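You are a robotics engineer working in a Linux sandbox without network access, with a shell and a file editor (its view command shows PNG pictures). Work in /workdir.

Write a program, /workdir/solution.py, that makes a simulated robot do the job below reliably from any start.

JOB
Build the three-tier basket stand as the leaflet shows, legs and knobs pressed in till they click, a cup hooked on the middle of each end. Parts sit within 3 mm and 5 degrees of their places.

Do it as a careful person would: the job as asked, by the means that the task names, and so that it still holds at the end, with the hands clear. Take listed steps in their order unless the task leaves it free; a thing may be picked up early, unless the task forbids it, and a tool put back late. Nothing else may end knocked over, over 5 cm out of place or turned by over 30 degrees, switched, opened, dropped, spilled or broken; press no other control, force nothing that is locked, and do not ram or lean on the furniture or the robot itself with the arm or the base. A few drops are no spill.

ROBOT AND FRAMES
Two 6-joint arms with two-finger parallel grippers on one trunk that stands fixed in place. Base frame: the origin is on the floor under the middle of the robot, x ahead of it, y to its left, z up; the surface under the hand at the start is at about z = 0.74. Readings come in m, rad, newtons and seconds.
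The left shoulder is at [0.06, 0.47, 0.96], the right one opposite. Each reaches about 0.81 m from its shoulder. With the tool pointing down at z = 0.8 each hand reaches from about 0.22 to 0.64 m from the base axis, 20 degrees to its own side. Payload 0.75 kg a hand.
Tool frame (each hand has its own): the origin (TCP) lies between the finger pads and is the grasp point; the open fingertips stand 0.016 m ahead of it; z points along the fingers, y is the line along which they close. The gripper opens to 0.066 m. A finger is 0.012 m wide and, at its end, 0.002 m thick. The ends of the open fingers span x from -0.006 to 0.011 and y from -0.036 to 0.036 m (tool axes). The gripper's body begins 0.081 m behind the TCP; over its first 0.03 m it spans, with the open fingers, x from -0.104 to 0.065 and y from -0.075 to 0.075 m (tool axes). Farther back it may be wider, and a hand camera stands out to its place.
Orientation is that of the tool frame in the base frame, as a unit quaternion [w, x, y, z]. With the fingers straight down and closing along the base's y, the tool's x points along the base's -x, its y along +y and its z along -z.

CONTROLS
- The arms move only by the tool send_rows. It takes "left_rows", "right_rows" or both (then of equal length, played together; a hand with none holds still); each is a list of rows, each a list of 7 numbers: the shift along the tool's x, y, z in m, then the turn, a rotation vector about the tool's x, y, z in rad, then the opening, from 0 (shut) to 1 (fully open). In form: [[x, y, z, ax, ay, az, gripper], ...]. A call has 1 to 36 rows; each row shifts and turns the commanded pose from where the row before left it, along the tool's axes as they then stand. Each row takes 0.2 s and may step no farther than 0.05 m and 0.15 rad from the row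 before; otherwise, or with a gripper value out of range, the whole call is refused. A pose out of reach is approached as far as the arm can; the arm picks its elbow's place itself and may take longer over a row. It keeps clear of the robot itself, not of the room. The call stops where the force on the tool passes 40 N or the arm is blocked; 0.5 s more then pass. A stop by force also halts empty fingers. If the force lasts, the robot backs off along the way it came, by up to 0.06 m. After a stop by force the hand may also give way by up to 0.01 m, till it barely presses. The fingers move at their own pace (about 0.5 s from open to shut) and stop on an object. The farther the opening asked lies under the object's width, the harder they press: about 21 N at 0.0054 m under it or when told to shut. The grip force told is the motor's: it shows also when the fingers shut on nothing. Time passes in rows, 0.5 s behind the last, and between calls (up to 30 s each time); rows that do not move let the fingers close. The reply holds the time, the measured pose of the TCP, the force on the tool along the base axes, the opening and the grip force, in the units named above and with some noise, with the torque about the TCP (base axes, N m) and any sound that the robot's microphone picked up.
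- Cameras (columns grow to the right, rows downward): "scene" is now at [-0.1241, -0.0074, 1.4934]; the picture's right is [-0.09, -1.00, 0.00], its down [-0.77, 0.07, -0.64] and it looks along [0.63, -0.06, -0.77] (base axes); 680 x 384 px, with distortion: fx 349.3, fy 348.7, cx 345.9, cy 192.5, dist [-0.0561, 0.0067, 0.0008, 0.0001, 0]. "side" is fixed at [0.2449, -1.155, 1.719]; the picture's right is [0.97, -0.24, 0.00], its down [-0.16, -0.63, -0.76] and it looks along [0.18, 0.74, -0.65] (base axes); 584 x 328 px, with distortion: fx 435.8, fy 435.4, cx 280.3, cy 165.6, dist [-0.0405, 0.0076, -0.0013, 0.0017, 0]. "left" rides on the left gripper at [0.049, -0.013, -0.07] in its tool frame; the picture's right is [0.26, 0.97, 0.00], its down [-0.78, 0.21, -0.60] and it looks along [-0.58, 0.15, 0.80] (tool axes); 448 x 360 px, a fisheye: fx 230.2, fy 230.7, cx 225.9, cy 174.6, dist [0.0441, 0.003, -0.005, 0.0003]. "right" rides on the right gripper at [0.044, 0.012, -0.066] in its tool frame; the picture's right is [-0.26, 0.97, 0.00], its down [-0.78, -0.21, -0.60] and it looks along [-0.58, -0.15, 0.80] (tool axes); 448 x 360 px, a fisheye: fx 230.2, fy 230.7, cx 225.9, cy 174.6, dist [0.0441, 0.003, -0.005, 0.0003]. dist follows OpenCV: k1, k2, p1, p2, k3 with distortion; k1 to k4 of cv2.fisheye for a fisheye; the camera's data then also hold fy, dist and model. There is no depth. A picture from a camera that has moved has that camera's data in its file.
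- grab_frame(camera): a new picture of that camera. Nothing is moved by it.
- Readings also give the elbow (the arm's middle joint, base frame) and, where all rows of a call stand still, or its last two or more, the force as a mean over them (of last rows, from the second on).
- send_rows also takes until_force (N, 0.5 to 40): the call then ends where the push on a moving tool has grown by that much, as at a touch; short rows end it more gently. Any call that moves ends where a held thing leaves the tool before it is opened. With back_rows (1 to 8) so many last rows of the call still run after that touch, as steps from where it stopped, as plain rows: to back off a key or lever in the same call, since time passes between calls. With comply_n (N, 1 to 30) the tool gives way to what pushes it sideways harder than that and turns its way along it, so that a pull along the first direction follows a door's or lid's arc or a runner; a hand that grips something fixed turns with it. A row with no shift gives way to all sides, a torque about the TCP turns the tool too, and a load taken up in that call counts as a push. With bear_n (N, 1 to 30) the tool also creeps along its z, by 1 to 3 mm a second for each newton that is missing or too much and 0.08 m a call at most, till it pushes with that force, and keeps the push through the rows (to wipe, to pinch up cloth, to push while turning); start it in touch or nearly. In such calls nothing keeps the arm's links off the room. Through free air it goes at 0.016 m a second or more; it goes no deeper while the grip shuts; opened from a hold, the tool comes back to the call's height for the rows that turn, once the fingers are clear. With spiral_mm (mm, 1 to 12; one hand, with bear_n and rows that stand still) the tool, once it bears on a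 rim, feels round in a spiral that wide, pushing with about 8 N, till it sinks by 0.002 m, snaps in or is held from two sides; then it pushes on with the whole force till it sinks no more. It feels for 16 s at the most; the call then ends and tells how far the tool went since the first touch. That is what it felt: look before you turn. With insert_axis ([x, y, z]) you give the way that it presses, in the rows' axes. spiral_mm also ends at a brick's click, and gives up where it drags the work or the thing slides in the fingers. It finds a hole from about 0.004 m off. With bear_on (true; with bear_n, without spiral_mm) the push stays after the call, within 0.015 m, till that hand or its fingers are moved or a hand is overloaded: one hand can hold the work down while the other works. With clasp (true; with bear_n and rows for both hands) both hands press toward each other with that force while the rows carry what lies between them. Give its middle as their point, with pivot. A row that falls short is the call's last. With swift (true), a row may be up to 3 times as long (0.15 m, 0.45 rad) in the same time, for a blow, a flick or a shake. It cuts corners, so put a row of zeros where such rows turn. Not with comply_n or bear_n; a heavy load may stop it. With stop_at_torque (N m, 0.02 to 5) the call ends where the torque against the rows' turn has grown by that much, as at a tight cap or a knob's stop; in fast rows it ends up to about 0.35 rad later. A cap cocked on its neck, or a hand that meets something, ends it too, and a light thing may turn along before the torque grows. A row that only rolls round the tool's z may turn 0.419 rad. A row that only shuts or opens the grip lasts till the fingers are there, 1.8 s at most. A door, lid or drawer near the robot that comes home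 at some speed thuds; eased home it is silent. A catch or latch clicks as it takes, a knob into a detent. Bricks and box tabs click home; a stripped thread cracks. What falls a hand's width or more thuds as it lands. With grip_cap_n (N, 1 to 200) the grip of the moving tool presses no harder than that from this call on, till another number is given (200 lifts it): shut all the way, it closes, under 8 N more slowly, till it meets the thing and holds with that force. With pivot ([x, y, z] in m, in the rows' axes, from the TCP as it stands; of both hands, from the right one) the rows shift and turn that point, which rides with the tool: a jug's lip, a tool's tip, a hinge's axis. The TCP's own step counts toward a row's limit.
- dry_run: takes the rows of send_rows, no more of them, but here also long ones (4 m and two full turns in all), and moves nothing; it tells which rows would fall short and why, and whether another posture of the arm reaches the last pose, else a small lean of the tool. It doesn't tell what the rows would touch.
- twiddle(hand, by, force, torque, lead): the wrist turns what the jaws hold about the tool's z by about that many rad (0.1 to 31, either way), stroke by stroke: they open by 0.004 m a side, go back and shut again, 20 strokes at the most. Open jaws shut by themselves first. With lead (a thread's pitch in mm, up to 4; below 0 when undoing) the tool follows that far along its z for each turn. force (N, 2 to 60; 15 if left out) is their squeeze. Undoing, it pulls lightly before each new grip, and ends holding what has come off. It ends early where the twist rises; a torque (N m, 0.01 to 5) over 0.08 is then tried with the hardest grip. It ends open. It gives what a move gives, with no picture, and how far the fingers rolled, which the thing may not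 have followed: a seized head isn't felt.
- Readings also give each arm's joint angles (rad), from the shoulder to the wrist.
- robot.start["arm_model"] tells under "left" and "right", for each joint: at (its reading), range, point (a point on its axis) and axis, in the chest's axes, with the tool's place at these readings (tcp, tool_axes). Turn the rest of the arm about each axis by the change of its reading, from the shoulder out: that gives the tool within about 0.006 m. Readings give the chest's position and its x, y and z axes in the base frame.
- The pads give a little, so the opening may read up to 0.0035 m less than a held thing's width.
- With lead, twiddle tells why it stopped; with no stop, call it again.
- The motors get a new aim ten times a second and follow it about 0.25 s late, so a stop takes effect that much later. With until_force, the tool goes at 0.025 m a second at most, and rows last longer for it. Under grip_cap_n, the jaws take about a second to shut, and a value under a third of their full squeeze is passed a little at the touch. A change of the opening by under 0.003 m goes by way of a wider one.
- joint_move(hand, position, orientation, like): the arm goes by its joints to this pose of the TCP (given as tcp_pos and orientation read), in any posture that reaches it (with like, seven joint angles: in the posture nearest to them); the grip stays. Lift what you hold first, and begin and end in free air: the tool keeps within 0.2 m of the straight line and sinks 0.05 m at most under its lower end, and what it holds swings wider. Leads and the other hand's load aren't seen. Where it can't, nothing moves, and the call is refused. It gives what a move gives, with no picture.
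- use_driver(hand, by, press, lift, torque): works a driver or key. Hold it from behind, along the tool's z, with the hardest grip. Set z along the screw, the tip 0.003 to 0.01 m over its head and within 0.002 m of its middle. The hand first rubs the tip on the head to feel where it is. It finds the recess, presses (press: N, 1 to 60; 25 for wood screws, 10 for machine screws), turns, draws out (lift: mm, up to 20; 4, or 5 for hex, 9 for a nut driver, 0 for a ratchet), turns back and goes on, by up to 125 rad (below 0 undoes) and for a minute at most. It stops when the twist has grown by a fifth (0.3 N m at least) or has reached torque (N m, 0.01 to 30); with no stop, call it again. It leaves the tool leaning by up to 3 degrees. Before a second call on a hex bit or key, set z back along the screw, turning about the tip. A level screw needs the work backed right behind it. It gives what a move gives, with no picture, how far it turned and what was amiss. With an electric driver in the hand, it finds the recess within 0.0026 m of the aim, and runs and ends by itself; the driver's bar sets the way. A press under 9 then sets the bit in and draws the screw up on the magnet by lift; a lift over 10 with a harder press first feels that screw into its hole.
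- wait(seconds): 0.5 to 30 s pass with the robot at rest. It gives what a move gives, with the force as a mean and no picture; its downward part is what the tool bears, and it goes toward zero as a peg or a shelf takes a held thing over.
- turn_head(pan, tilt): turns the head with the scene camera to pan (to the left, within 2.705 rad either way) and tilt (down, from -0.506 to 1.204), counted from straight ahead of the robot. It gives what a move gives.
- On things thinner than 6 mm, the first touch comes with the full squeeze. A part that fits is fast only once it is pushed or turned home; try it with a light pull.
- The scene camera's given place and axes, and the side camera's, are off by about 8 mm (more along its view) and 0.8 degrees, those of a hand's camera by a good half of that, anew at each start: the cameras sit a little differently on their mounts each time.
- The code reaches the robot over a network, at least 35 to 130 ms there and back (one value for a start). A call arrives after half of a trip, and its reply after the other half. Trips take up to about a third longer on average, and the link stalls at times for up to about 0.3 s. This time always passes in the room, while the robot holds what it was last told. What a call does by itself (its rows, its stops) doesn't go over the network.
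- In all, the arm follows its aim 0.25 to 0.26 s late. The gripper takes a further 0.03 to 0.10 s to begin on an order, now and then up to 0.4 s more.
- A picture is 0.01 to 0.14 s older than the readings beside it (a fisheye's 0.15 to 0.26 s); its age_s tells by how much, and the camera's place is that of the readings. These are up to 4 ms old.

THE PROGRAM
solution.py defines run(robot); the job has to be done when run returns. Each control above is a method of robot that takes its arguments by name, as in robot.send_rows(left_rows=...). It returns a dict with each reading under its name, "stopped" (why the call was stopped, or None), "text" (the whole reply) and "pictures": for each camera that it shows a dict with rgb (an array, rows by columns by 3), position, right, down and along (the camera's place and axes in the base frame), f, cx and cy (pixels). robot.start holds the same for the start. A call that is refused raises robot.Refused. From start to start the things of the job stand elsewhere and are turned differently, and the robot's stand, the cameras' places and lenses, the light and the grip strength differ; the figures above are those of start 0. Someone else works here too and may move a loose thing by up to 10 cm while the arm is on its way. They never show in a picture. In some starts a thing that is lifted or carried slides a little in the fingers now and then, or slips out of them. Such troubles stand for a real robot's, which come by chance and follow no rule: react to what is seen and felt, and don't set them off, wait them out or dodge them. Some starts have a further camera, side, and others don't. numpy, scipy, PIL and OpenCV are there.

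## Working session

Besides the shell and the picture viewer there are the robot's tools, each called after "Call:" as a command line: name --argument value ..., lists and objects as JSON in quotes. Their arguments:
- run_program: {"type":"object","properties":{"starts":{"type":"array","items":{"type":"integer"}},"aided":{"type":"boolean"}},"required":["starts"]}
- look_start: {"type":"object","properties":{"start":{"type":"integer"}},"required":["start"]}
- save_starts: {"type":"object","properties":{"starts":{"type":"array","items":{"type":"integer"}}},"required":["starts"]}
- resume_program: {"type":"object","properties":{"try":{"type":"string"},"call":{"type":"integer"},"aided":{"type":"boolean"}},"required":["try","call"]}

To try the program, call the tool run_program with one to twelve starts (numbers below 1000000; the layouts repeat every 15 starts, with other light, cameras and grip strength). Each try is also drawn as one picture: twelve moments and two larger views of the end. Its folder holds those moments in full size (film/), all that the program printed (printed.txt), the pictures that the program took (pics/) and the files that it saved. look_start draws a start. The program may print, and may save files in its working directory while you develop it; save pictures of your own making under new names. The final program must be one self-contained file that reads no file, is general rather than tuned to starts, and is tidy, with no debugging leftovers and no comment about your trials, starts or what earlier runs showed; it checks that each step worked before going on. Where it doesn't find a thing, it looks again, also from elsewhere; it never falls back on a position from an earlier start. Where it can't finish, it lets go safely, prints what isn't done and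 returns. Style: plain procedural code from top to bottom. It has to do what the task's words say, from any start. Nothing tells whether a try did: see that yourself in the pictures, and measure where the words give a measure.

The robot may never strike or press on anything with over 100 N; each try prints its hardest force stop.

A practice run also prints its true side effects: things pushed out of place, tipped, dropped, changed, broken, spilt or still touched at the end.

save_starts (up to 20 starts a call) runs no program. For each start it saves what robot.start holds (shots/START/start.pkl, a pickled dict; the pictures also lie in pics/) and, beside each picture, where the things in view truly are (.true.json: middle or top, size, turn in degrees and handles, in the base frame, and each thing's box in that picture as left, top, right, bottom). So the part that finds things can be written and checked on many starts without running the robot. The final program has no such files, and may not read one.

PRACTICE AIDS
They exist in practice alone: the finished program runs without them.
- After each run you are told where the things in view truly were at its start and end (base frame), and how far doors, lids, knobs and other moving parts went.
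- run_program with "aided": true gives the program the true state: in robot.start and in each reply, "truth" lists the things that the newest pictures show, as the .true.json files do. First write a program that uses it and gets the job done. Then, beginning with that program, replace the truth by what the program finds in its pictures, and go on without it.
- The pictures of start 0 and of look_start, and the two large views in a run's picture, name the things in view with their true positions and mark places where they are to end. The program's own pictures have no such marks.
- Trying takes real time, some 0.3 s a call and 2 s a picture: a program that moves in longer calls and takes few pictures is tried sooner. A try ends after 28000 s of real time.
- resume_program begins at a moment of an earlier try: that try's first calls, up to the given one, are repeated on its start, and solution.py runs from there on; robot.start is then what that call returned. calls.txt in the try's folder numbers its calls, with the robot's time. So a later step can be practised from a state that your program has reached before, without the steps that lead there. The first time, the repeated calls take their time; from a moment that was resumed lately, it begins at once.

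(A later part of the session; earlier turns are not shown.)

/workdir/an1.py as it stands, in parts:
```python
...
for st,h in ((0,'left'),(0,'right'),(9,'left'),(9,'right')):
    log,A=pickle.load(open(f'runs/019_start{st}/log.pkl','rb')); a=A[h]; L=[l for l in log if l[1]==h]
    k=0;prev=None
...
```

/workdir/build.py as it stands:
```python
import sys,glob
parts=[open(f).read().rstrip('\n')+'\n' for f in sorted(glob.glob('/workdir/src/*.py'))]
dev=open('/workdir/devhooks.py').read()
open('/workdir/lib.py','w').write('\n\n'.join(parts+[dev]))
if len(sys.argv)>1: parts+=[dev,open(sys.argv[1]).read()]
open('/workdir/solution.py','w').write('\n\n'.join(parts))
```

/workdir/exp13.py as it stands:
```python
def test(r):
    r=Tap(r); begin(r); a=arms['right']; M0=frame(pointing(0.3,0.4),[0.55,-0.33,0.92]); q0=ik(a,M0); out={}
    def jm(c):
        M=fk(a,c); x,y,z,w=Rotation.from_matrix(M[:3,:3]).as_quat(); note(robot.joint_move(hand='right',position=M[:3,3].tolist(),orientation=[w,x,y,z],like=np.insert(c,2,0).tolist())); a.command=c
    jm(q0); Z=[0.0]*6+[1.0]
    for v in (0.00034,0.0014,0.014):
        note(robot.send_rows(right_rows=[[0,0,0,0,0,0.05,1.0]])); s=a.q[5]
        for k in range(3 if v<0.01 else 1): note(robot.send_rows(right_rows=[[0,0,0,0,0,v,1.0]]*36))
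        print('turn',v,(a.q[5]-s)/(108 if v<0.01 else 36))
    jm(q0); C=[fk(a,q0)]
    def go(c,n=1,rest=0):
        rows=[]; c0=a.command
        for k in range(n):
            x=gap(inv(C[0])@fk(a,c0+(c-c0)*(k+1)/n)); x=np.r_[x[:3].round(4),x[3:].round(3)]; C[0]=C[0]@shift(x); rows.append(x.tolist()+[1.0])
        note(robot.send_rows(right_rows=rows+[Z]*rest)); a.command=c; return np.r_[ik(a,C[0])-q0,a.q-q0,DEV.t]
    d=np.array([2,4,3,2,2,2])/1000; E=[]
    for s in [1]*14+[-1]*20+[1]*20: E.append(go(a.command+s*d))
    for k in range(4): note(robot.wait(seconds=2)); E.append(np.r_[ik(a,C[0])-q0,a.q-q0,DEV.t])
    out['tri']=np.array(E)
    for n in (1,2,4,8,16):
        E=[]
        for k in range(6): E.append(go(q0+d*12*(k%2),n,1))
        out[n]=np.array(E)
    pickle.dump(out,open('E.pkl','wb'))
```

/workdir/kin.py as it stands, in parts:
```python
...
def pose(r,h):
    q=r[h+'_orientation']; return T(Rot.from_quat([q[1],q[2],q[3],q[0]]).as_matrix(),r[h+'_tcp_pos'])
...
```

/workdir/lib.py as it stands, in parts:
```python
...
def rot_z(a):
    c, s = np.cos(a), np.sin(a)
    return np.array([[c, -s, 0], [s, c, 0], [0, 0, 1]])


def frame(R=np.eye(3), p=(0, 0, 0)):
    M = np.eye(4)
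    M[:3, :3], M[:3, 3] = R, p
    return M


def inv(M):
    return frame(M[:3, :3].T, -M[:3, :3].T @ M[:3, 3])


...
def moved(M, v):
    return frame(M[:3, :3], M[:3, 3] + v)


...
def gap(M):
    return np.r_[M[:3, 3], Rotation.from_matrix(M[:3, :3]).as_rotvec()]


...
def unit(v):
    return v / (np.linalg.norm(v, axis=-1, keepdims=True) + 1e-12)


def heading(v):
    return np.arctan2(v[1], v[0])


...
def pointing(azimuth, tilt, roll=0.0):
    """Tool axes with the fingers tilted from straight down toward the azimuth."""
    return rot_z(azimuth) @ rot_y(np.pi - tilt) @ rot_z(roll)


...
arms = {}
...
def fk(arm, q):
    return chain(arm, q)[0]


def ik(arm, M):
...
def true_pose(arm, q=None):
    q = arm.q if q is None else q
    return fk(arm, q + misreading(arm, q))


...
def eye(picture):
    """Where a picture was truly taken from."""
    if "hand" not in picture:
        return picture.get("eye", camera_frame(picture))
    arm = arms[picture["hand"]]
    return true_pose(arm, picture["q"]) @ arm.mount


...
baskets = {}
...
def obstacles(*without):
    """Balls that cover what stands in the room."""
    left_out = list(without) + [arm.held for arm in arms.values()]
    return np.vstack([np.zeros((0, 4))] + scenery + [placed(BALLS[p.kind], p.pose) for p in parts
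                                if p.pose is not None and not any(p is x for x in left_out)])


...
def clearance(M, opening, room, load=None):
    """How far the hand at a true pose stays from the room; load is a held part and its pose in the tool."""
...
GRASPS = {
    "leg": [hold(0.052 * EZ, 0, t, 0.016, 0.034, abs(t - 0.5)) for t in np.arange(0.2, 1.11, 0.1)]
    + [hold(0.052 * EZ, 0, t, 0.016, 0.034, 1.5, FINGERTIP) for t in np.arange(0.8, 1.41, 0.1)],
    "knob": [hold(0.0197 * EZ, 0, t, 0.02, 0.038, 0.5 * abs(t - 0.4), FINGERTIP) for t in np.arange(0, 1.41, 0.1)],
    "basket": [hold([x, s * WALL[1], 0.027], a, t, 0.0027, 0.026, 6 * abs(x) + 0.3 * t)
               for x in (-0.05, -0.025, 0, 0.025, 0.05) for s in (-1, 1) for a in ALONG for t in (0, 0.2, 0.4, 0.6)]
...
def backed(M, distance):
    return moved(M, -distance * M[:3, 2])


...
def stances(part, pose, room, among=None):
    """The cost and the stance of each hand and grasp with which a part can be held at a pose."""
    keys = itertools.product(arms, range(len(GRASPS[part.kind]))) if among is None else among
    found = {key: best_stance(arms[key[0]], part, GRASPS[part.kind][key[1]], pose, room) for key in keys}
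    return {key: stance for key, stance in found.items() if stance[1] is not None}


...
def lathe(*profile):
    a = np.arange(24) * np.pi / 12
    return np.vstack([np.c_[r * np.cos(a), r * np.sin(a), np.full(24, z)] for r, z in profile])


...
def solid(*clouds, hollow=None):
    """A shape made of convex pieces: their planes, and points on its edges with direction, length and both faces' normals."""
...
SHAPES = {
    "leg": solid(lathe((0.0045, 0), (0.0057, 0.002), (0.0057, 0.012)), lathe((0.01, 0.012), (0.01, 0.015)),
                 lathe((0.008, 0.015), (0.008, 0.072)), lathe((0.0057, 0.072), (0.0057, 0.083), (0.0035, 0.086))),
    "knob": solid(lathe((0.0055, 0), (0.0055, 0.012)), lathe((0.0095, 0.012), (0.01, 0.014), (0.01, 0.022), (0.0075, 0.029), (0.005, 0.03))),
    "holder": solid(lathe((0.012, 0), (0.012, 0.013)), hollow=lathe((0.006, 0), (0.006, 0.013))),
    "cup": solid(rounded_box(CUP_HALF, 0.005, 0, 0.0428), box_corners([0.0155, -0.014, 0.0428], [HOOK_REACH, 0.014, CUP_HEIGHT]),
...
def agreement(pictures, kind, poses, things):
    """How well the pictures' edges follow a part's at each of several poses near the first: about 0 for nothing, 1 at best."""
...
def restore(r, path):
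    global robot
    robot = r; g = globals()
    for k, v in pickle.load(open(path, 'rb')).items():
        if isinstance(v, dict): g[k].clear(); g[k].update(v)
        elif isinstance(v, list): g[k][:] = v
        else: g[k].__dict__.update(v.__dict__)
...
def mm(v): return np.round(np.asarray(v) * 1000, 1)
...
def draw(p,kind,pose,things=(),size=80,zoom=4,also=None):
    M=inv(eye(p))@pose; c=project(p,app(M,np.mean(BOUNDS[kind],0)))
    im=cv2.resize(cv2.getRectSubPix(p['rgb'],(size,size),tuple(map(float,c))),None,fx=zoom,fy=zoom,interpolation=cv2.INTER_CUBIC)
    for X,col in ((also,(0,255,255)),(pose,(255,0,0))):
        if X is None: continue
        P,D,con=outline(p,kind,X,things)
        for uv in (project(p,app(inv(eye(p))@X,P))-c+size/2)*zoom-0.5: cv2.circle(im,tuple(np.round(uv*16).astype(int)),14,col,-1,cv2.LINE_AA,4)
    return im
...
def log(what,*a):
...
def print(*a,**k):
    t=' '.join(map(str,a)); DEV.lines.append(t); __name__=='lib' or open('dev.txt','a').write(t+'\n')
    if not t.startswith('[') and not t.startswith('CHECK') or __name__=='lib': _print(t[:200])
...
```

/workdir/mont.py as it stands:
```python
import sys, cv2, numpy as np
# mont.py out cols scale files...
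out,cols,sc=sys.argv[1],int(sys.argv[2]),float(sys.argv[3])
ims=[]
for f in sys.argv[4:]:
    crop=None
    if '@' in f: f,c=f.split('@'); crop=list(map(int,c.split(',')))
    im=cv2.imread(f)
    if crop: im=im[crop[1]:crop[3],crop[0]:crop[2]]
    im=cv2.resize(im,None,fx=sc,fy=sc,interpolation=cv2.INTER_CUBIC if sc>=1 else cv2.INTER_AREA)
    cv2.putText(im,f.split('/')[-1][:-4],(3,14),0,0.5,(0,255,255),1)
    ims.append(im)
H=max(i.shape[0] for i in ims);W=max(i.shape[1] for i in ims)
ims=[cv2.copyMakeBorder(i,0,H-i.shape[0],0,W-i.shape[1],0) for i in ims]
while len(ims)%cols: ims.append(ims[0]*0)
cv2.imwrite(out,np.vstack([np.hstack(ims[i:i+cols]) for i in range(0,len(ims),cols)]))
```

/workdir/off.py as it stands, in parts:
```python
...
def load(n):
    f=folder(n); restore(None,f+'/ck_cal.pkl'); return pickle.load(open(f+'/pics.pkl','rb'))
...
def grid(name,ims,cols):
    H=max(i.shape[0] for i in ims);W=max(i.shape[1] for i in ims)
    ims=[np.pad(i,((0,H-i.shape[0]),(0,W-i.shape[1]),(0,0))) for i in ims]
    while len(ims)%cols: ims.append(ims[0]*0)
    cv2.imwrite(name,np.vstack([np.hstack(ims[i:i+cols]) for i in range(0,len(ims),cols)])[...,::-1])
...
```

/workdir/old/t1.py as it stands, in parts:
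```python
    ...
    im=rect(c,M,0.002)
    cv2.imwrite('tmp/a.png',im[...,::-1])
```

Call:
run_program --starts '[0]' --aided true

```text
start 0: the program crashed; ended at 112 s after 73 calls; force stops 0; side effects: none; picture: runs/027_start0/film.png
truly, at the start (base frame, m): yellow tier basket middle [0.403, 0.241, 0.766], turned -47.0 degrees; green tier basket middle [0.41, -0.365, 0.766], turned -90.0 degrees; hook-on cup middle [0.508, -0.568, 0.762], turned -168.0 degrees; hook-on cup middle [0.662, 0.276, 0.762], turned -15.0 degrees; push-in leg middle [0.565, 0.035, 0.793], turned -90.0 degrees; push-in leg middle [0.565, 0.082, 0.793], turned -90.0 degrees; push-in leg middle [0.565, 0.129, 0.793], turned -90.0 degrees; push-in leg middle [0.565, 0.176, 0.793], turned -90.0 degrees; push-in leg middle [0.565, -0.255, 0.793], turned -90.0 degrees; push-in leg middle [0.565, -0.302, 0.793], turned -90.0 degrees; push-in leg middle [0.565, -0.349, 0.793], turned -90.0 degrees; push-in leg middle [0.565, -0.396, 0.793], turned -90.0 degrees; corner knob middle [0.597, -0.101, 0.764], turned -159.0 degrees; corner knob middle [0.311, -0.243, 0.764], turned -24.0 degrees; corner knob middle [0.448, 0.022, 0.764], turned -152.0 degrees; corner knob middle [0.401, -0.062, 0.764], turned 9.0 degrees
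truly, at the end (base frame, m): yellow tier basket middle [0.403, 0.241, 0.766], turned -47.0 degrees; green tier basket middle [0.41, -0.365, 0.766], turned -90.0 degrees; hook-on cup middle [0.508, -0.568, 0.762], turned -168.0 degrees; hook-on cup middle [0.662, 0.276, 0.762], turned -15.0 degrees; push-in leg middle [0.565, 0.035, 0.793], turned -90.0 degrees; push-in leg middle [0.565, 0.082, 0.793], turned -90.0 degrees; push-in leg middle [0.565, 0.129, 0.793], turned -90.0 degrees; push-in leg middle [0.565, 0.176, 0.793], turned -90.0 degrees; push-in leg middle [0.565, -0.255, 0.793], turned -90.0 degrees; push-in leg middle [0.565, -0.302, 0.793], turned -90.0 degrees; push-in leg middle [0.565, -0.349, 0.793], turned -90.0 degrees; push-in leg middle [0.565, -0.396, 0.793], turned -90.0 degrees; corner knob middle [0.597, -0.101, 0.764], turned -159.0 degrees; corner knob middle [0.311, -0.243, 0.764], turned -24.0 degrees; corner knob middle [0.448, 0.022, 0.764], turned -152.0 degrees; corner knob middle [0.401, -0.062, 0.764], turned 9.0 degrees
turn 0.00034 0.0004157258374352515
turn 0.0014 0.0013974129541644753
turn 0.014 0.013979352136456426
Traceback (most recent call last):
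  File "solution.py", line 1719, in run
    try: test(r)
         ~~~~^^^
  File "solution.py", line 1745, in test
    for k in range(6): E.append(go(q0+d*12*(k%2),n,1))
                                ~~^^^^^^^^^^^^^^^^^^^
  File "solution.py", line 1738, in go
    note(robot.send_rows(right_rows=rows+[Z]*rest)); a.command=c; return np.r_[ik(a,C[0])-q0,a.q-q0,DEV.t]
         ~~~~~~~~~~~~~~~^^^^^^^^^^^^^^^^^^^^^^^^^^
  File "solution.py", line 1636, in g
    DEV.calls += 1; r = f(**k)
                        ~^^^^^
Refused: row 1 steps farther than a row can; nothing moved
```

```bash
cd /workdir && python3 -c "
import pickle,numpy as np
np.set_printoptions(linewidth=250,suppress=True,precision=1)
o=pickle.load(open('runs/027_start0/E.pkl','rb'))
E=o['tri']
for j in range(6): print(j,' '.join('%d'%round(v) for v in (E[:,j]-E[:,6+j])*1000))
for n in (1,2,4,8,16):
    D=(o[n][:,:6]-o[n][:,6:12])*1000; print(n,D[2::2].mean(0),D[1::2].mean(0),'sd',np.r_[D[2::2]-D[2::2].mean(0),D[1::2]-D[1::2].mean(0)].std(0))
"
```

```text
Traceback (most recent call last):
  File "<string>", line 4, in <module>
    o=pickle.load(open('runs/027_start0/E.pkl','rb'))
                  ~~~~^^^^^^^^^^^^^^^^^^^^^^^^^^^^^^
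FileNotFoundError: [Errno 2] No such file or directory: 'runs/027_start0/E.pkl'
```

```bash
cd /workdir && python3 - <<'E'
s=open('exp13.py').read()
i=s.index("    for v in (0.00034"); j=s.index("    jm(q0); C=")
s=s[:i]+s[j:]
s=s.replace("x=np.r_[x[:3].round(4),x[3:].round(3)]","x=x.round(4)").replace("for n in (1,2,4,8,16):","go(q0,3)\n    for n in (1,2,4,8,16):").replace("d*12*","d*10*")
open('exp13.py','w').write(s)
E
python3 build.py exp13.py
```

```text
(no output)
```

Call:
run_program --starts '[0]' --aided true

```text
start 0: the program ran to its end; ended at 116 s after 93 calls; force stops 0; side effects: none; picture: runs/028_start0/film.png
truly, at the start (base frame, m): yellow tier basket middle [0.403, 0.241, 0.766], turned -47.0 degrees; green tier basket middle [0.41, -0.365, 0.766], turned -90.0 degrees; hook-on cup middle [0.508, -0.568, 0.762], turned -168.0 degrees; hook-on cup middle [0.662, 0.276, 0.762], turned -15.0 degrees; push-in leg middle [0.565, 0.035, 0.793], turned -90.0 degrees; push-in leg middle [0.565, 0.082, 0.793], turned -90.0 degrees; push-in leg middle [0.565, 0.129, 0.793], turned -90.0 degrees; push-in leg middle [0.565, 0.176, 0.793], turned -90.0 degrees; push-in leg middle [0.565, -0.255, 0.793], turned -90.0 degrees; push-in leg middle [0.565, -0.302, 0.793], turned -90.0 degrees; push-in leg middle [0.565, -0.349, 0.793], turned -90.0 degrees; push-in leg middle [0.565, -0.396, 0.793], turned -90.0 degrees; corner knob middle [0.597, -0.101, 0.764], turned -159.0 degrees; corner knob middle [0.311, -0.243, 0.764], turned -24.0 degrees; corner knob middle [0.448, 0.022, 0.764], turned -152.0 degrees; corner knob middle [0.401, -0.062, 0.764], turned 9.0 degrees
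truly, at the end (base frame, m): yellow tier basket middle [0.403, 0.241, 0.766], turned -47.0 degrees; green tier basket middle [0.41, -0.365, 0.766], turned -90.0 degrees; hook-on cup middle [0.508, -0.568, 0.762], turned -168.0 degrees; hook-on cup middle [0.662, 0.276, 0.762], turned -15.0 degrees; push-in leg middle [0.565, 0.035, 0.793], turned -90.0 degrees; push-in leg middle [0.565, 0.082, 0.793], turned -90.0 degrees; push-in leg middle [0.565, 0.129, 0.793], turned -90.0 degrees; push-in leg middle [0.565, 0.176, 0.793], turned -90.0 degrees; push-in leg middle [0.565, -0.255, 0.793], turned -90.0 degrees; push-in leg middle [0.565, -0.302, 0.793], turned -90.0 degrees; push-in leg middle [0.565, -0.349, 0.793], turned -90.0 degrees; push-in leg middle [0.565, -0.396, 0.793], turned -90.0 degrees; corner knob middle [0.597, -0.101, 0.764], turned -159.0 degrees; corner knob middle [0.311, -0.243, 0.764], turned -24.0 degrees; corner knob middle [0.448, 0.022, 0.764], turned -152.0 degrees; corner knob middle [0.401, -0.062, 0.764], turned 9.0 degrees
```

```bash
cd /workdir && python3 -c "
import pickle,numpy as np
np.set_printoptions(linewidth=250,suppress=True,precision=1)
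o=pickle.load(open('runs/028_start0/E.pkl','rb'))
E=o['tri']
for j in range(6): print(j,' '.join('%d'%round(v) for v in (E[:,j]-E[:,6+j])*1000))
for n in (1,2,4,8,16):
    D=(o[n][:,:6]-o[n][:,6:12])*1000; print(n,D[2::2].mean(0),D[1::2].mean(0),'sd',np.r_[D[2::2]-D[2::2].mean(0),D[1::2]-D[1::2].mean(0)].std(0))
"
```

```text
0 1 3 5 6 5 6 5 5 6 5 2 4 3 5 3 2 -1 -2 -4 -4 -3 -4 -2 -3 -4 -6 0 -2 -2 -4 -5 -3 -5 -2 1 1 4 6 7 -1 2 4 3 3 3 5 4 5 4 4 5 4 2 4 3 3 2 3
1 -6 -7 -8 -5 -4 -6 -10 -6 -6 -6 -8 -9 -8 -8 -13 -17 -20 -23 -27 -32 -34 -33 -36 -32 -32 -33 -34 -33 -34 -35 -35 -34 -35 -30 -27 -22 -19 -14 -10 -8 -8 -7 -5 -6 -5 -5 -5 -3 -8 -4 -2 -5 -3 -3 -4 -5 -5 -6
2 -6 -7 -2 -6 -8 -6 -7 -5 -2 -4 -5 -4 -3 -2 -5 -8 -13 -16 -15 -9 -11 -11 -7 -11 -15 -15 -10 -12 -13 -13 -16 -15 -15 -18 -14 -13 -7 -6 -4 -2 -2 -2 -5 -4 -4 -3 -2 -4 -6 -5 -11 -9 -8 -9 -11 -11 -13 -13
3 2 5 3 0 4 0 2 3 -4 0 4 0 4 -3 0 -4 0 -4 -6 3 -4 -4 -7 -4 5 1 -1 0 -2 -3 -4 -9 0 -5 0 2 2 -6 -6 6 4 -3 2 1 3 1 2 -3 0 3 -1 -1 8 3 3 3 2 -1
4 3 -3 -2 1 0 -2 -5 1 0 0 0 -1 0 1 -2 -5 -5 -1 -6 -10 -6 -7 -12 -4 -4 -5 -11 -4 -6 -2 -3 2 -1 2 -2 4 -6 0 0 1 -1 0 0 2 -1 1 -2 -1 -4 -1 4 1 4 5 5 4 6 5
5 -4 -4 0 0 -2 0 1 2 4 2 -3 -4 -1 0 -1 4 0 3 1 0 1 -2 -1 -3 -4 -5 3 -3 -2 -2 -3 1 -2 2 6 3 6 10 10 -4 1 2 -1 -3 -3 -2 3 5 3 1 2 1 -5 -4 -4 -4 -2 0
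1 [ -4.9 -40.9   5.3   2.7 -19.5  -8.8] [  6.7 -11.9  14.8   0.  -11.8   4.1] sd [2.3 5.9 4.6 0.8 2.7 2.4]
2 [ -0.4 -35.4 -13.3  -2.   -3.3  -1.3] [ 5.6 -9.7 -0.   3.4 -2.9  4.6] sd [2.  2.7 4.9 1.7 1.6 2.2]
4 [ -6.6 -30.9 -17.2  -0.9  -3.7  -6.2] [ 5.7 -5.4 -3.5 -1.2  0.2  5.6] sd [1.2 1.3 1.2 1.4 0.9 2.6]
8 [ -5.5 -33.3 -12.7  -3.2  -5.5  -7.7] [ 5.7 -6.8 -4.4 -2.   1.1  3.9] sd [1.5 1.4 2.6 1.  1.9 2.3]
16 [ -4.1 -32.4 -12.9  -2.2  -2.6   0.2] [ 3.5 -4.9 -6.9  0.4 -1.6 -1.1] sd [1.3 1.2 2.1 1.4 2.2 1. ]
```

```bash
cd /workdir && cat > t9.py <<'E'
from off import *
restore(None,'runs/025_start1/ck_yellow.pkl'); a=arms['right']; q0=ik(a,frame(pointing(0.3,0.4),[0.55,-0.33,0.92]))
o=pickle.load(open('runs/028_start0/E.pkl','rb')); A=rot_z(0.28).T
for n in ('tri',1,2,4,16):
    for e in o[n][-8:]:
        C,M=fk(a,q0+e[:6]),fk(a,q0+e[6:12]); print(n,mm(e[:6]-e[6:12]),mm(A@(M-C)[:3,3]),mm(A@gap(M@inv(C))[3:]),e[12])
E
python3 t9.py
```

```text
tri [  5.3  -2.3 -10.5  -1.2   4.1   1.9] [-2.8 -2.5 -4.3] [ 0.3  8.7 -4.2] 42.8
tri [ 3.6 -4.8 -9.4 -0.5  0.6  0.6] [-3.4 -1.8 -5.3] [ 0.  13.5 -3.3] 43.6
tri [ 2.4 -2.9 -8.1  7.9  3.7 -4.7] [-2.2 -2.4 -3.8] [-5.8  7.3 -3.2] 44.3
tri [ 3.5 -3.1 -9.   3.3  4.5 -3.8] [-2.4 -2.2 -4.1] [-2.1  7.7 -5.7] 45.1
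tri [  3.2  -4.  -10.9   2.9   5.4  -3.7] [-3.  -2.1 -5.1] [-1.9  9.6 -5.6] 47.6
tri [  3.   -5.  -10.8   2.6   4.3  -3.8] [-3.2 -1.9 -5.6] [-1.6 11.6 -5.5] 50.2
tri [  2.3  -4.5 -13.2   2.4   6.1  -2.3] [-3.7 -1.6 -6. ] [-1.9 11.6 -3.6] 52.7
tri [  3.   -5.5 -12.8  -1.    5.    0.5] [-3.8 -1.4 -6.4] [ 0.4 13.3 -3.2] 55.2
1 [ -6.7 -26.  -20.3  -1.8  -3.1 -11.9] [ -8.2   3.7 -20.4] [ 6.1 49.5 -5. ] 57.3
1 [ 3.5 -7.   8.6  1.2 -9.6  1.1] [ 0.5 -1.8 -1.2] [-1.3  7.9 -1.6] 58.3
1 [ -7.2 -35.9   0.8   2.6 -18.8 -11.1] [ -5.1   3.4 -19.3] [ 1.9 54.  -1.8] 59.2
1 [  8.   -7.7  16.1   0.1 -16.7   3.8] [ 1.6 -3.9  0.4] [-1.   8.2 -3.8] 60.2
1 [ -2.6 -45.8   9.8   2.7 -20.2  -6.5] [ -3.    1.  -21.4] [ 0.2 56.2 -2.2] 61.4
1 [  8.5 -20.9  19.6  -1.2  -9.1   7.3] [ 3.3 -4.  -4.5] [-1.1 10.2 -1.8] 62.3
2 [ -0.9 -36.9  -4.8  -6.2 -11.8   0.4] [ -5.6   1.4 -21.2] [ 5.8 53.5 -1. ] 63.5
2 [  2.6 -13.1   7.6   5.7  -5.1   1.7] [ 0.6 -2.1 -4.3] [-5.6 10.5  1.8] 64.6
2 [  1.3 -37.1 -10.6  -1.1  -2.4  -0.2] [ -5.7  -0.5 -22.6] [ 1.4 50.1 -1.9] 65.8
2 [ 7.9 -5.5 -7.   3.8 -0.3  4. ] [-2.7 -4.5 -5. ] [-4.7 12.7 -2.3] 66.9
2 [ -2.1 -33.7 -16.   -3.   -4.1  -2.5] [ -7.5   1.5 -22.8] [ 3.9 53.8 -1.4] 68.0
2 [  6.2 -10.6  -0.6   0.6  -3.4   8.1] [-1.6 -3.1 -5.6] [-3.1 14.4  2. ] 69.2
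4 [ -3.4 -31.4 -17.1   1.8  -3.4 -10.7] [ -7.6   1.5 -22.1] [ 2.5 52.  -5.7] 70.8
4 [ 6.3 -4.8 -2.  -3.1 -1.   6.8] [-1.1 -2.7 -3.1] [ 0.6  7.7 -1.3] 72.3
4 [ -6.5 -32.3 -16.5  -0.9  -3.   -6.1] [ -7.4   3.4 -22.2] [ 3.2 51.8  0.5] 73.9
4 [ 7.1 -7.  -3.   1.2  1.5  9.1] [-1.1 -3.7 -4.3] [-3.9  8.2  2. ] 75.4
4 [ -6.7 -29.5 -17.8  -0.8  -4.5  -6.4] [ -7.9   3.5 -21.4] [ 3.2 51.8  0.5] 77.0
4 [ 3.6 -4.3 -5.6 -1.9 -0.   1. ] [-2.1 -1.5 -3.9] [ 1.2  9.9 -3.4] 78.5
16 [ -5.4 -31.  -12.7  -2.9  -5.7  -7.9] [ -6.6   3.2 -20.5] [ 5.7 49.5 -3.1] 96.6
16 [  2.1  -2.9 -10.3  -1.7  -0.5  -2.5] [-3.7 -0.8 -4.8] [ 2.1 13.8 -5.3] 100.5
16 [ -2.5 -32.4 -13.8  -3.3  -5.7   1.3] [ -7.    1.8 -21.6] [ 2.8 51.9  2.4] 104.5
16 [ 3.6 -5.1 -3.9  0.9 -1.2 -0.6] [-1.8 -1.9 -3.9] [-0.7 10.2 -3.7] 108.5
16 [ -5.6 -32.4 -11.9  -1.    0.6  -0.8] [ -5.2   3.  -20.5] [ 1.4 43.8  4.4] 112.4
16 [ 4.7 -6.6 -6.5  2.1 -3.2 -0.3] [-3.2 -2.6 -5.6] [-1.9 16.3 -3.8] 116.4
```

```bash
cd /workdir && cat > t9.py <<'E'
from off import *
f='runs/025_start1'; restore(None,f+'/ck_legs1.pkl'); L=pickle.load(open(f+'/log.pkl','rb'))
ims=[]
for l in L:
    if l['what']=='load' and (l['kind']!='leg' or l['call'] in (103,129,295)):
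        p=l['pic']; big=l['kind']!='knob'
        im=draw(p,l['kind'],l['pose'],size=330 if big else 110,zoom=1 if big else 3,also=l['old'])
        cv2.putText(im,str(l['call']),(3,14),0,0.5,(255,255,0),2); ims.append(im)
grid('tmp/a.png',ims[:20],5)
E
python3 t9.py
```

```text
(no output)
```

View /workdir/tmp/a.png

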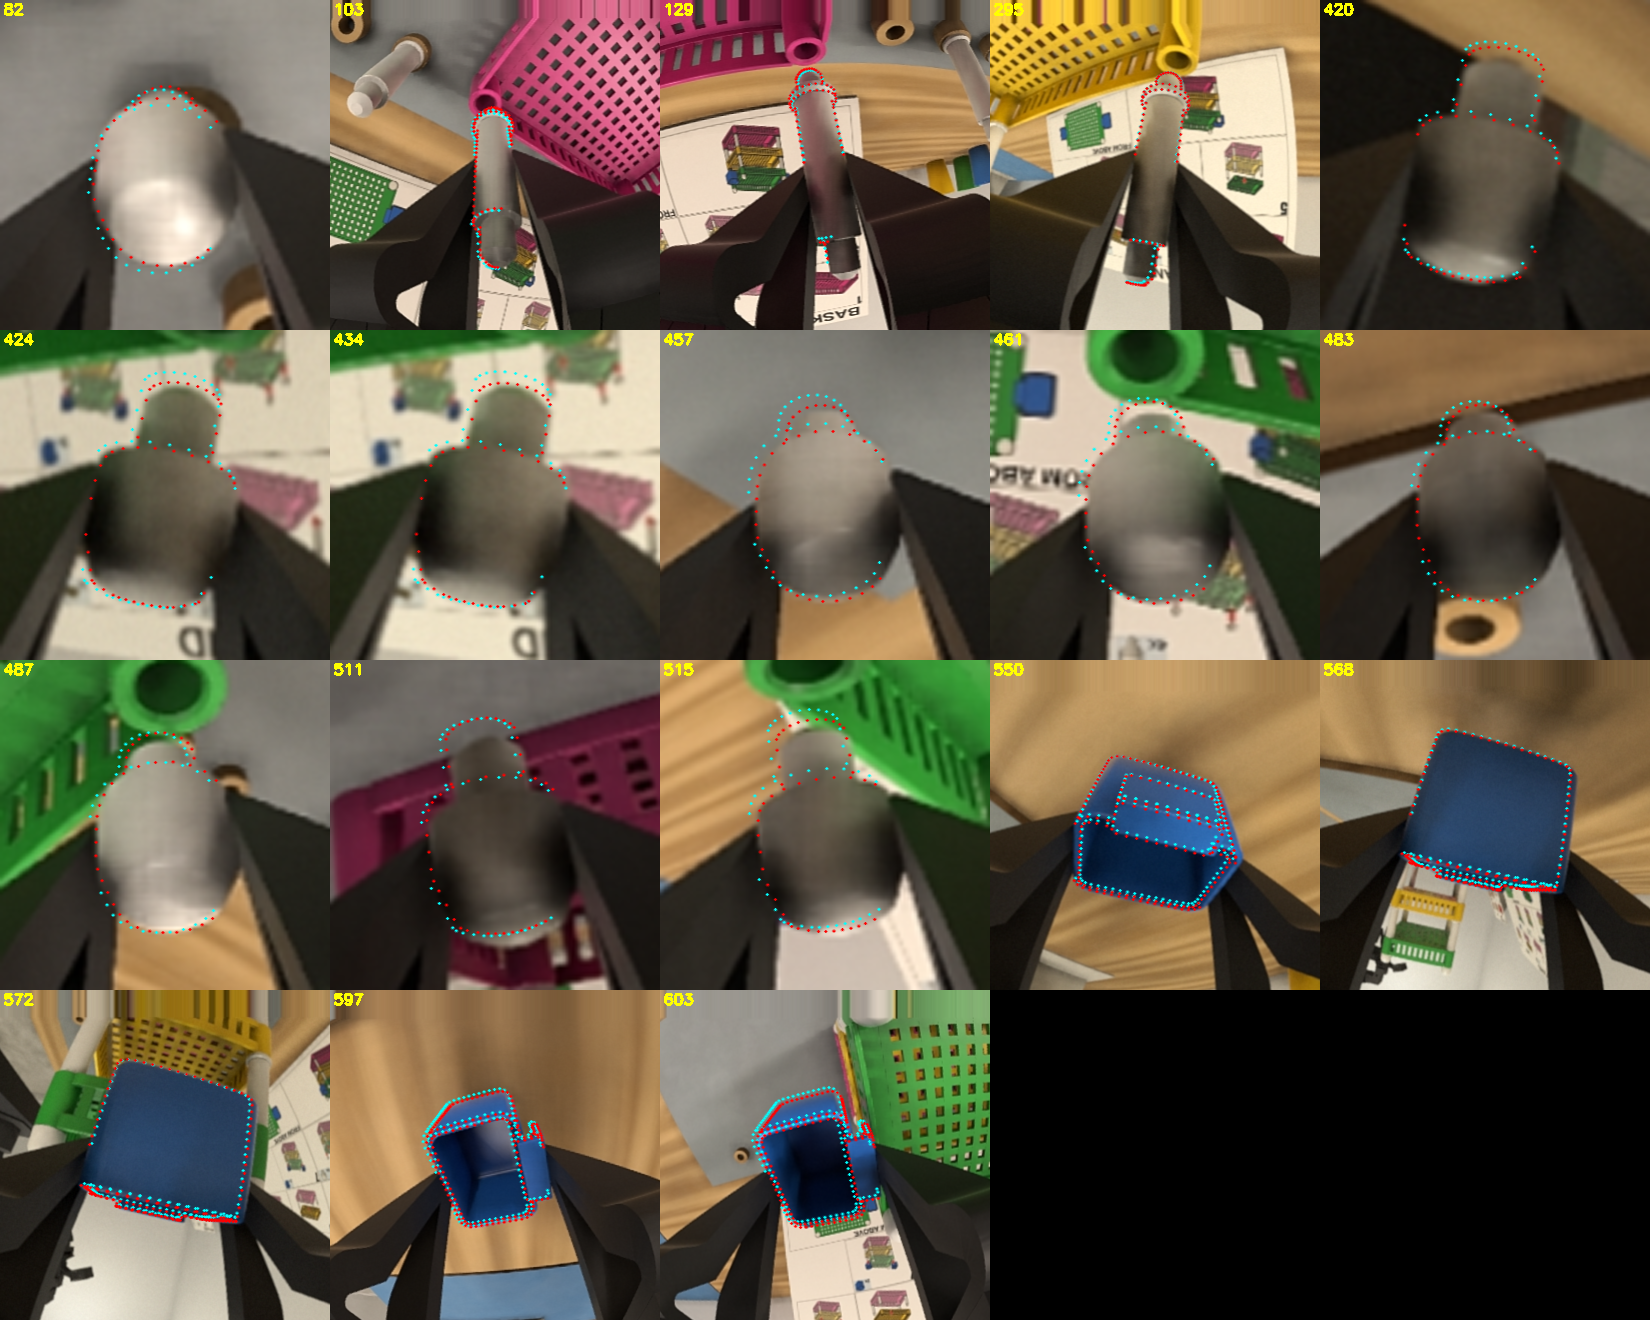

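```bash
cd /workdir && cat > t9.py <<'E'
from off import *
f='runs/025_start1'; restore(None,f+'/ck_legs1.pkl'); L=[l for l in pickle.load(open(f+'/log.pkl','rb')) if l['what']=='load' and l['kind']=='knob']
def shape(v):
    v=np.array(v)/1000
    return solid(lathe((v[0],0),(v[1],v[2]),(v[1],0.012)),lathe((v[3],0.012),(v[4],0.014),(v[4],v[5]),(v[6],v[7]),(v[8],0.03)))
def score(v,show=False):
    SHAPES['knob']=shape(v); S=[];ims=[]
    for l in L:
        p=l['pic']; T=true_pose(arms[p['hand']],p['q']); ray=unit(l['old'][:3,3]-eye(p)[:3,3]); e1=unit(np.cross(T[:3,1],ray)); e2=np.cross(ray,e1)
        poses=[l['old']]+[moved(l['old'],a*e1+b*e2) for a in np.arange(-2.4,2.5,0.2)/1000 for b in np.arange(-2.4,2.5,0.2)/1000]
        s=agreement([p],'knob',poses,[]); S.append(s.max())
        if show: ims.append(draw(p,'knob',poses[s.argmax()],size=110,zoom=3)); print(l['call'],round(s.max(),2),mm(T[:3,:3].T@(poses[s.argmax()]-l['old'])[:3,3]))
    if show: grid('tmp/a.png',ims,5)
    return np.mean(S)
v=[4.0,5.6,2.5,9.5,10,22,7.5,29,5]; best=score(v); print(best)
for step in (1,0.5,0.25):
  for rnd in range(2):
    for i in range(9):
        for s in (-1,1):
            while True:
                w=list(v); w[i]+=s*step*(0.4 if i in(1,4) else 1)
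                if w[7]>=29.9 or w[0]<0.5 or w[8]<0.5 or w[2]<0.3: break
                sc=score(w)
                if sc>best: best,v=sc,w
                else: break
  print(best,np.round(v,2))
score(v,True)
E
time python3 t9.py
```

```text
0.5164794508335163
0.5436654204023484 [ 3.   5.6  2.5  9.5  9.6 24.   7.5 29.   5. ]
0.5542047705823634 [ 3.   5.4  2.5  9.5  9.6 24.   7.5 28.5  4.5]
0.5543710631276278 [ 3.2  5.4  2.5  9.5  9.6 24.   7.5 28.5  4.5]
82 0.7 [0.5 1.  0.4]
420 0.62 [-0.7  0.6 -0.3]
424 0.56 [-0.4  0.6 -0.2]
434 0.54 [-0.2  0.6 -0.1]
457 0.55 [-1.   0.8 -0.3]
461 0.51 [-1.2  0.8 -0.3]
483 0.49 [-0.4  1.  -0. ]
487 0.56 [-0.4  0.8 -0.1]
511 0.52 [-1.7  0.6 -0.5]
515 0.5 [-1.7  0.6 -0.5]
real	0m9.320s
user	0m9.439s
sys	0m0.056s
```

View /workdir/tmp/a.png

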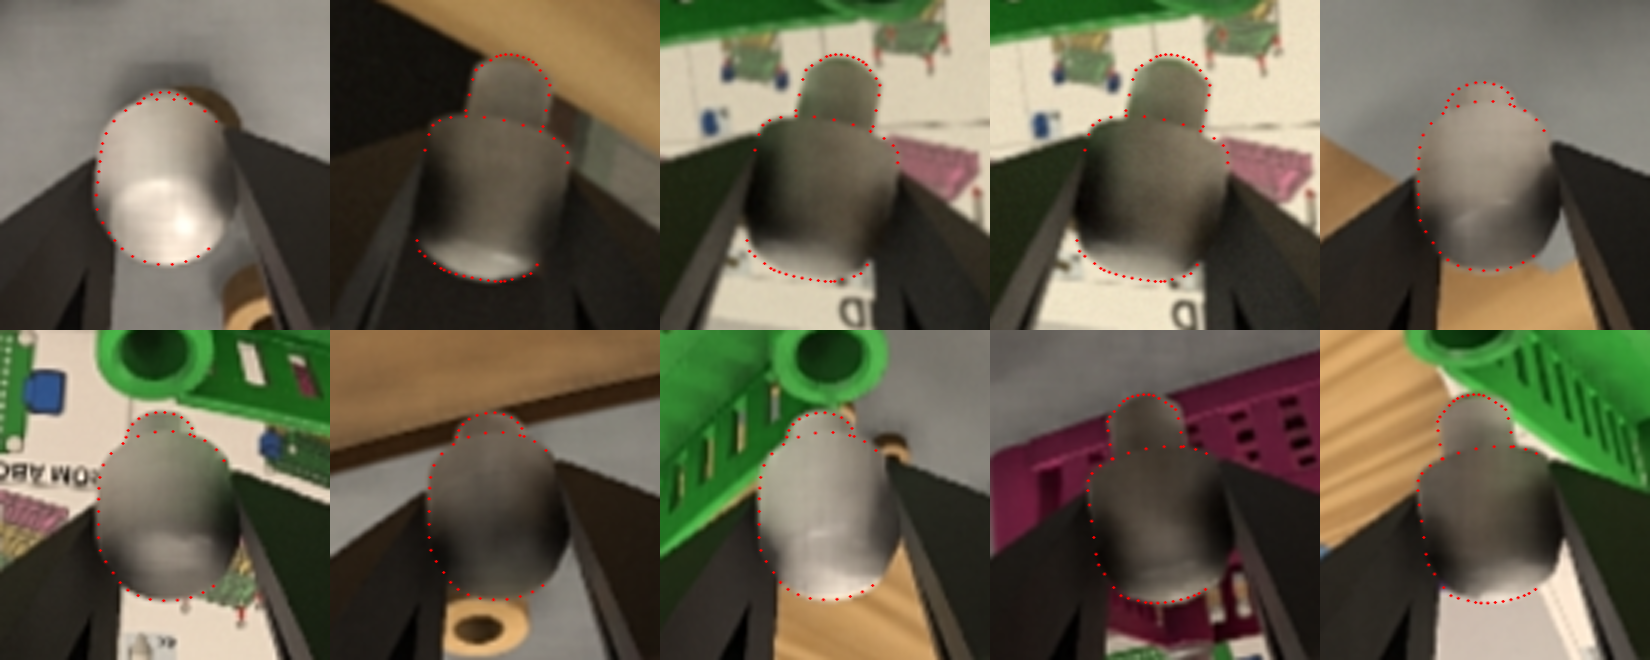

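```bash
cd /workdir && sed -n 338,360p runs/025_start2/calls.txt | tr '\n' ';'; ls runs/025_start2/pics | tail -14 | tr '\n' ' '; cd runs/025_start2/pics; python3 /workdir/mont.py /workdir/tmp/a.png 4 0.8 $(ls *.png | tail -8)
```

```text
338 528.0 s send_rows;339 529.0 s send_rows;340 531.6 s send_rows;341 533.9 s send_rows;342 536.1 s send_rows;343 536.2 s grab_frame;344 538.9 s send_rows;345 539.0 s grab_frame;346 542.0 s send_rows;347 542.1 s grab_frame;348 546.2 s send_rows;349 547.3 s turn_head;350 548.4 s wait;351 548.4 s grab_frame;352 549.8 s turn_head;353 550.9 s wait;354 550.9 s grab_frame;355 552.6 s turn_head;356 553.7 s wait;357 553.8 s grab_frame;374_left.json 374_left.png 382_left.json 382_left.png 384_left.json 384_left.png 386_left.json 386_left.png 391_scene.json 391_scene.png 394_scene.json 394_scene.png 397_scene.json 397_scene.png 
```

View /workdir/tmp/a.png

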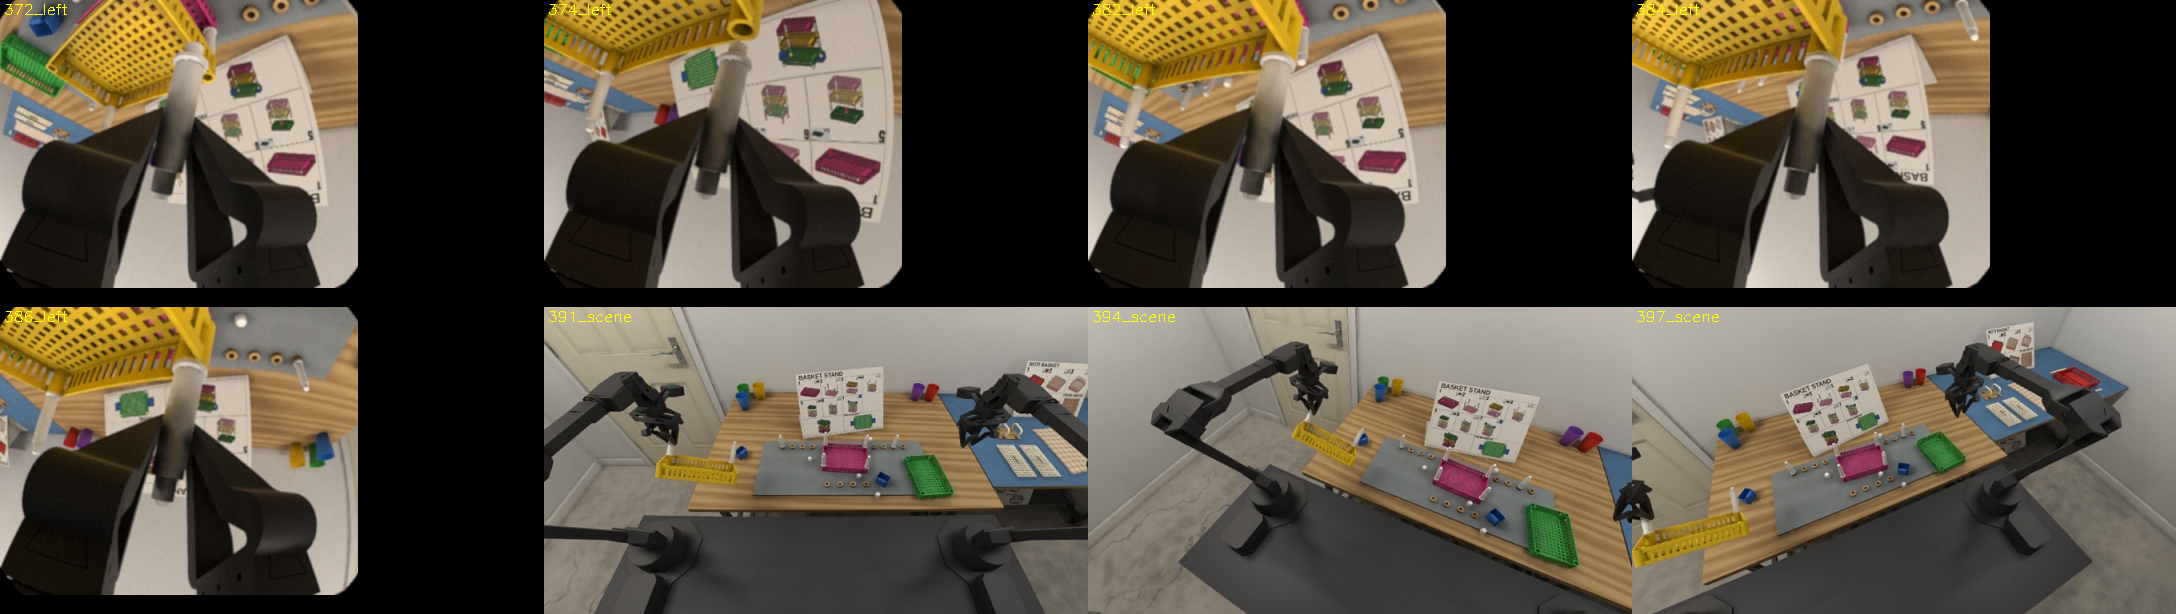

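```bash
cd /workdir && tail -32 runs/025_start1/dev.txt | cut -c1-140; ls runs/025_start0/film | tail -3; ls runs/025_start0/pics | tail -2; python3 mont.py tmp/a.png 2 1.2 runs/025_start0/pics/$(ls runs/025_start0/pics | grep png | tail -1) runs/025_start0/film/$(ls runs/025_start0/film | tail -1)
cat > t9.py <<'E'
from off import *
restore(None,'runs/025_start0/ck_survey.pkl')
for a in arms.values(): a.opening=0.066
import lib
part=[p for p in parts if p.kind=='knob'][0]
for key,(c,P) in sorted(stances(part,part.pose,obstacles(part)).items(),key=lambda kv:kv[1][0]):
    g=GRASPS['knob'][key[1]]; M=P@g.pose; print(key,'%.2f'%c,'az %.2f'%heading(M[:3,2]+1e-3*-M[:3,0]),'free',mm([clearance(W,g.opening,obstacles(part)) for W in (M,backed(M,.025))]),ik(arms[key[0]],M).round(2))
print(mm(baskets['pink'].pose[:3,3]),mm(part.pose[:3,3]))
E
python3 t9.py
```

```text
[520] enter [-1.1  0.9  4.5] F[ 0.4 -0.3  1.2] []
[521] press [-5.1  1.1  0.1] F[ 2.1 -0.1  2. ] ['snap']
[522] press [-8.7  1.9 -0. ] F[ 2.8  0.5 12.7] ['snap']
[526] done corner [0.43, -0.192, 0.978] yaw 5 tilt 0 z [0.963, 0.993]
CHECKPOINT knobs call 526 t 827.0 cpu 65
[526] plan cup at [548.7 291.8 745.3] left cost 2.82 tilt 0.6
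[530] relocate cup 0.02 [12.2  9.  -0.3  6.5 -7.  33.6]
Again, since the cup isn't where it was.
[537] plan cup at [624.9 357.2 736.8] NONE
[539] relocate cup 0.79 [-2.  -1.8  0.5 26.   3.5 23.3]
[548] grip 49.0
[550] load cup 0.63 [ 0.4  0.4 -2.2 -8.5  6.7  3.3]
[556] plan cup at [538.  356.2 738.8] left cost 1.38 tilt 0.8
[558] relocate cup 0.80 [  1.5  -5.8   0.2  -8.6  17.6 -33.6]
[566] grip 49.0
[568] load cup 0.66 [ -0.5   0.4  -0.9 -23.9 -12.   -4.9]
[572] load cup 0.66 [  0.3   0.1  -1.8 -17.9   1.6  -2.9]
[577] enter [-0.6 -0.3 19.7] F[-4.7  4.4 -1.4] ['snap']
[578] enter [ 0.8 -3.8 10.8] F[2.1 0.3 4.2] ['snap']
[579] enter [ 0.8 -3.6  7.2] F[ 4.1 -3.1  5.1] ['snap']
[583] done hook-o [0.5, 0.011, 0.955] yaw 88 tilt 1 z [0.932, 0.978]
[583] plan cup at [ 558.3 -581.6  738.7] right cost 0.51 tilt 0.0
[587] relocate cup 0.86 [ -1.1   0.6  -0.2  -7.6   1.8 -18.3]
[595] grip 41.8
[597] load cup 0.77 [ -1.9   1.2   0.3  -9.7 -21.    3.7]
[603] load cup 0.75 [ -2.4   1.2  -0.4   0.4 -26.    7.6]
[608] enter [ 2.2 -1.6 16.1] F[-4.6 -5.3 -1.3] ['snap']
[609] enter [ 3.7 -0.3 11. ] F[4.2 0.5 0.5] ['snap']
[610] enter [ 3.4 -1.7  2.3] F[ 2.5 -1.   1.5] ['snap']
[614] done hook-o [0.495, -0.218, 0.955] yaw -92 tilt 1 z [0.932, 0.978]
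CHECKPOINT cups call 614 t 973.2 cpu 70
CHECKPOINT end call 615 t 976.5 cpu 70
09_98s.png
10_135s.png
11_145s.png
090_right.json
090_right.png
('right', 5) 0.95 az -0.00 free [ 5.9 10.8] [ 0.7  1.1  0.8 -0.4  0.9  0.9]
('right', 4) 1.12 az -0.00 free [ 8.7 13.6] [ 0.7  1.1  0.7 -0.3  1.   0.8]
('right', 6) 1.55 az -0.00 free [3.  7.9] [ 0.7  1.   1.  -0.6  0.8  1.1]
('right', 3) 2.60 az 0.52 free [2.3 7.2] [ 0.6  1.2  0.6 -0.   1.1  0.1]
[ 497.2 -108.3  747.3] [595.3 -99.3 747.4]
```

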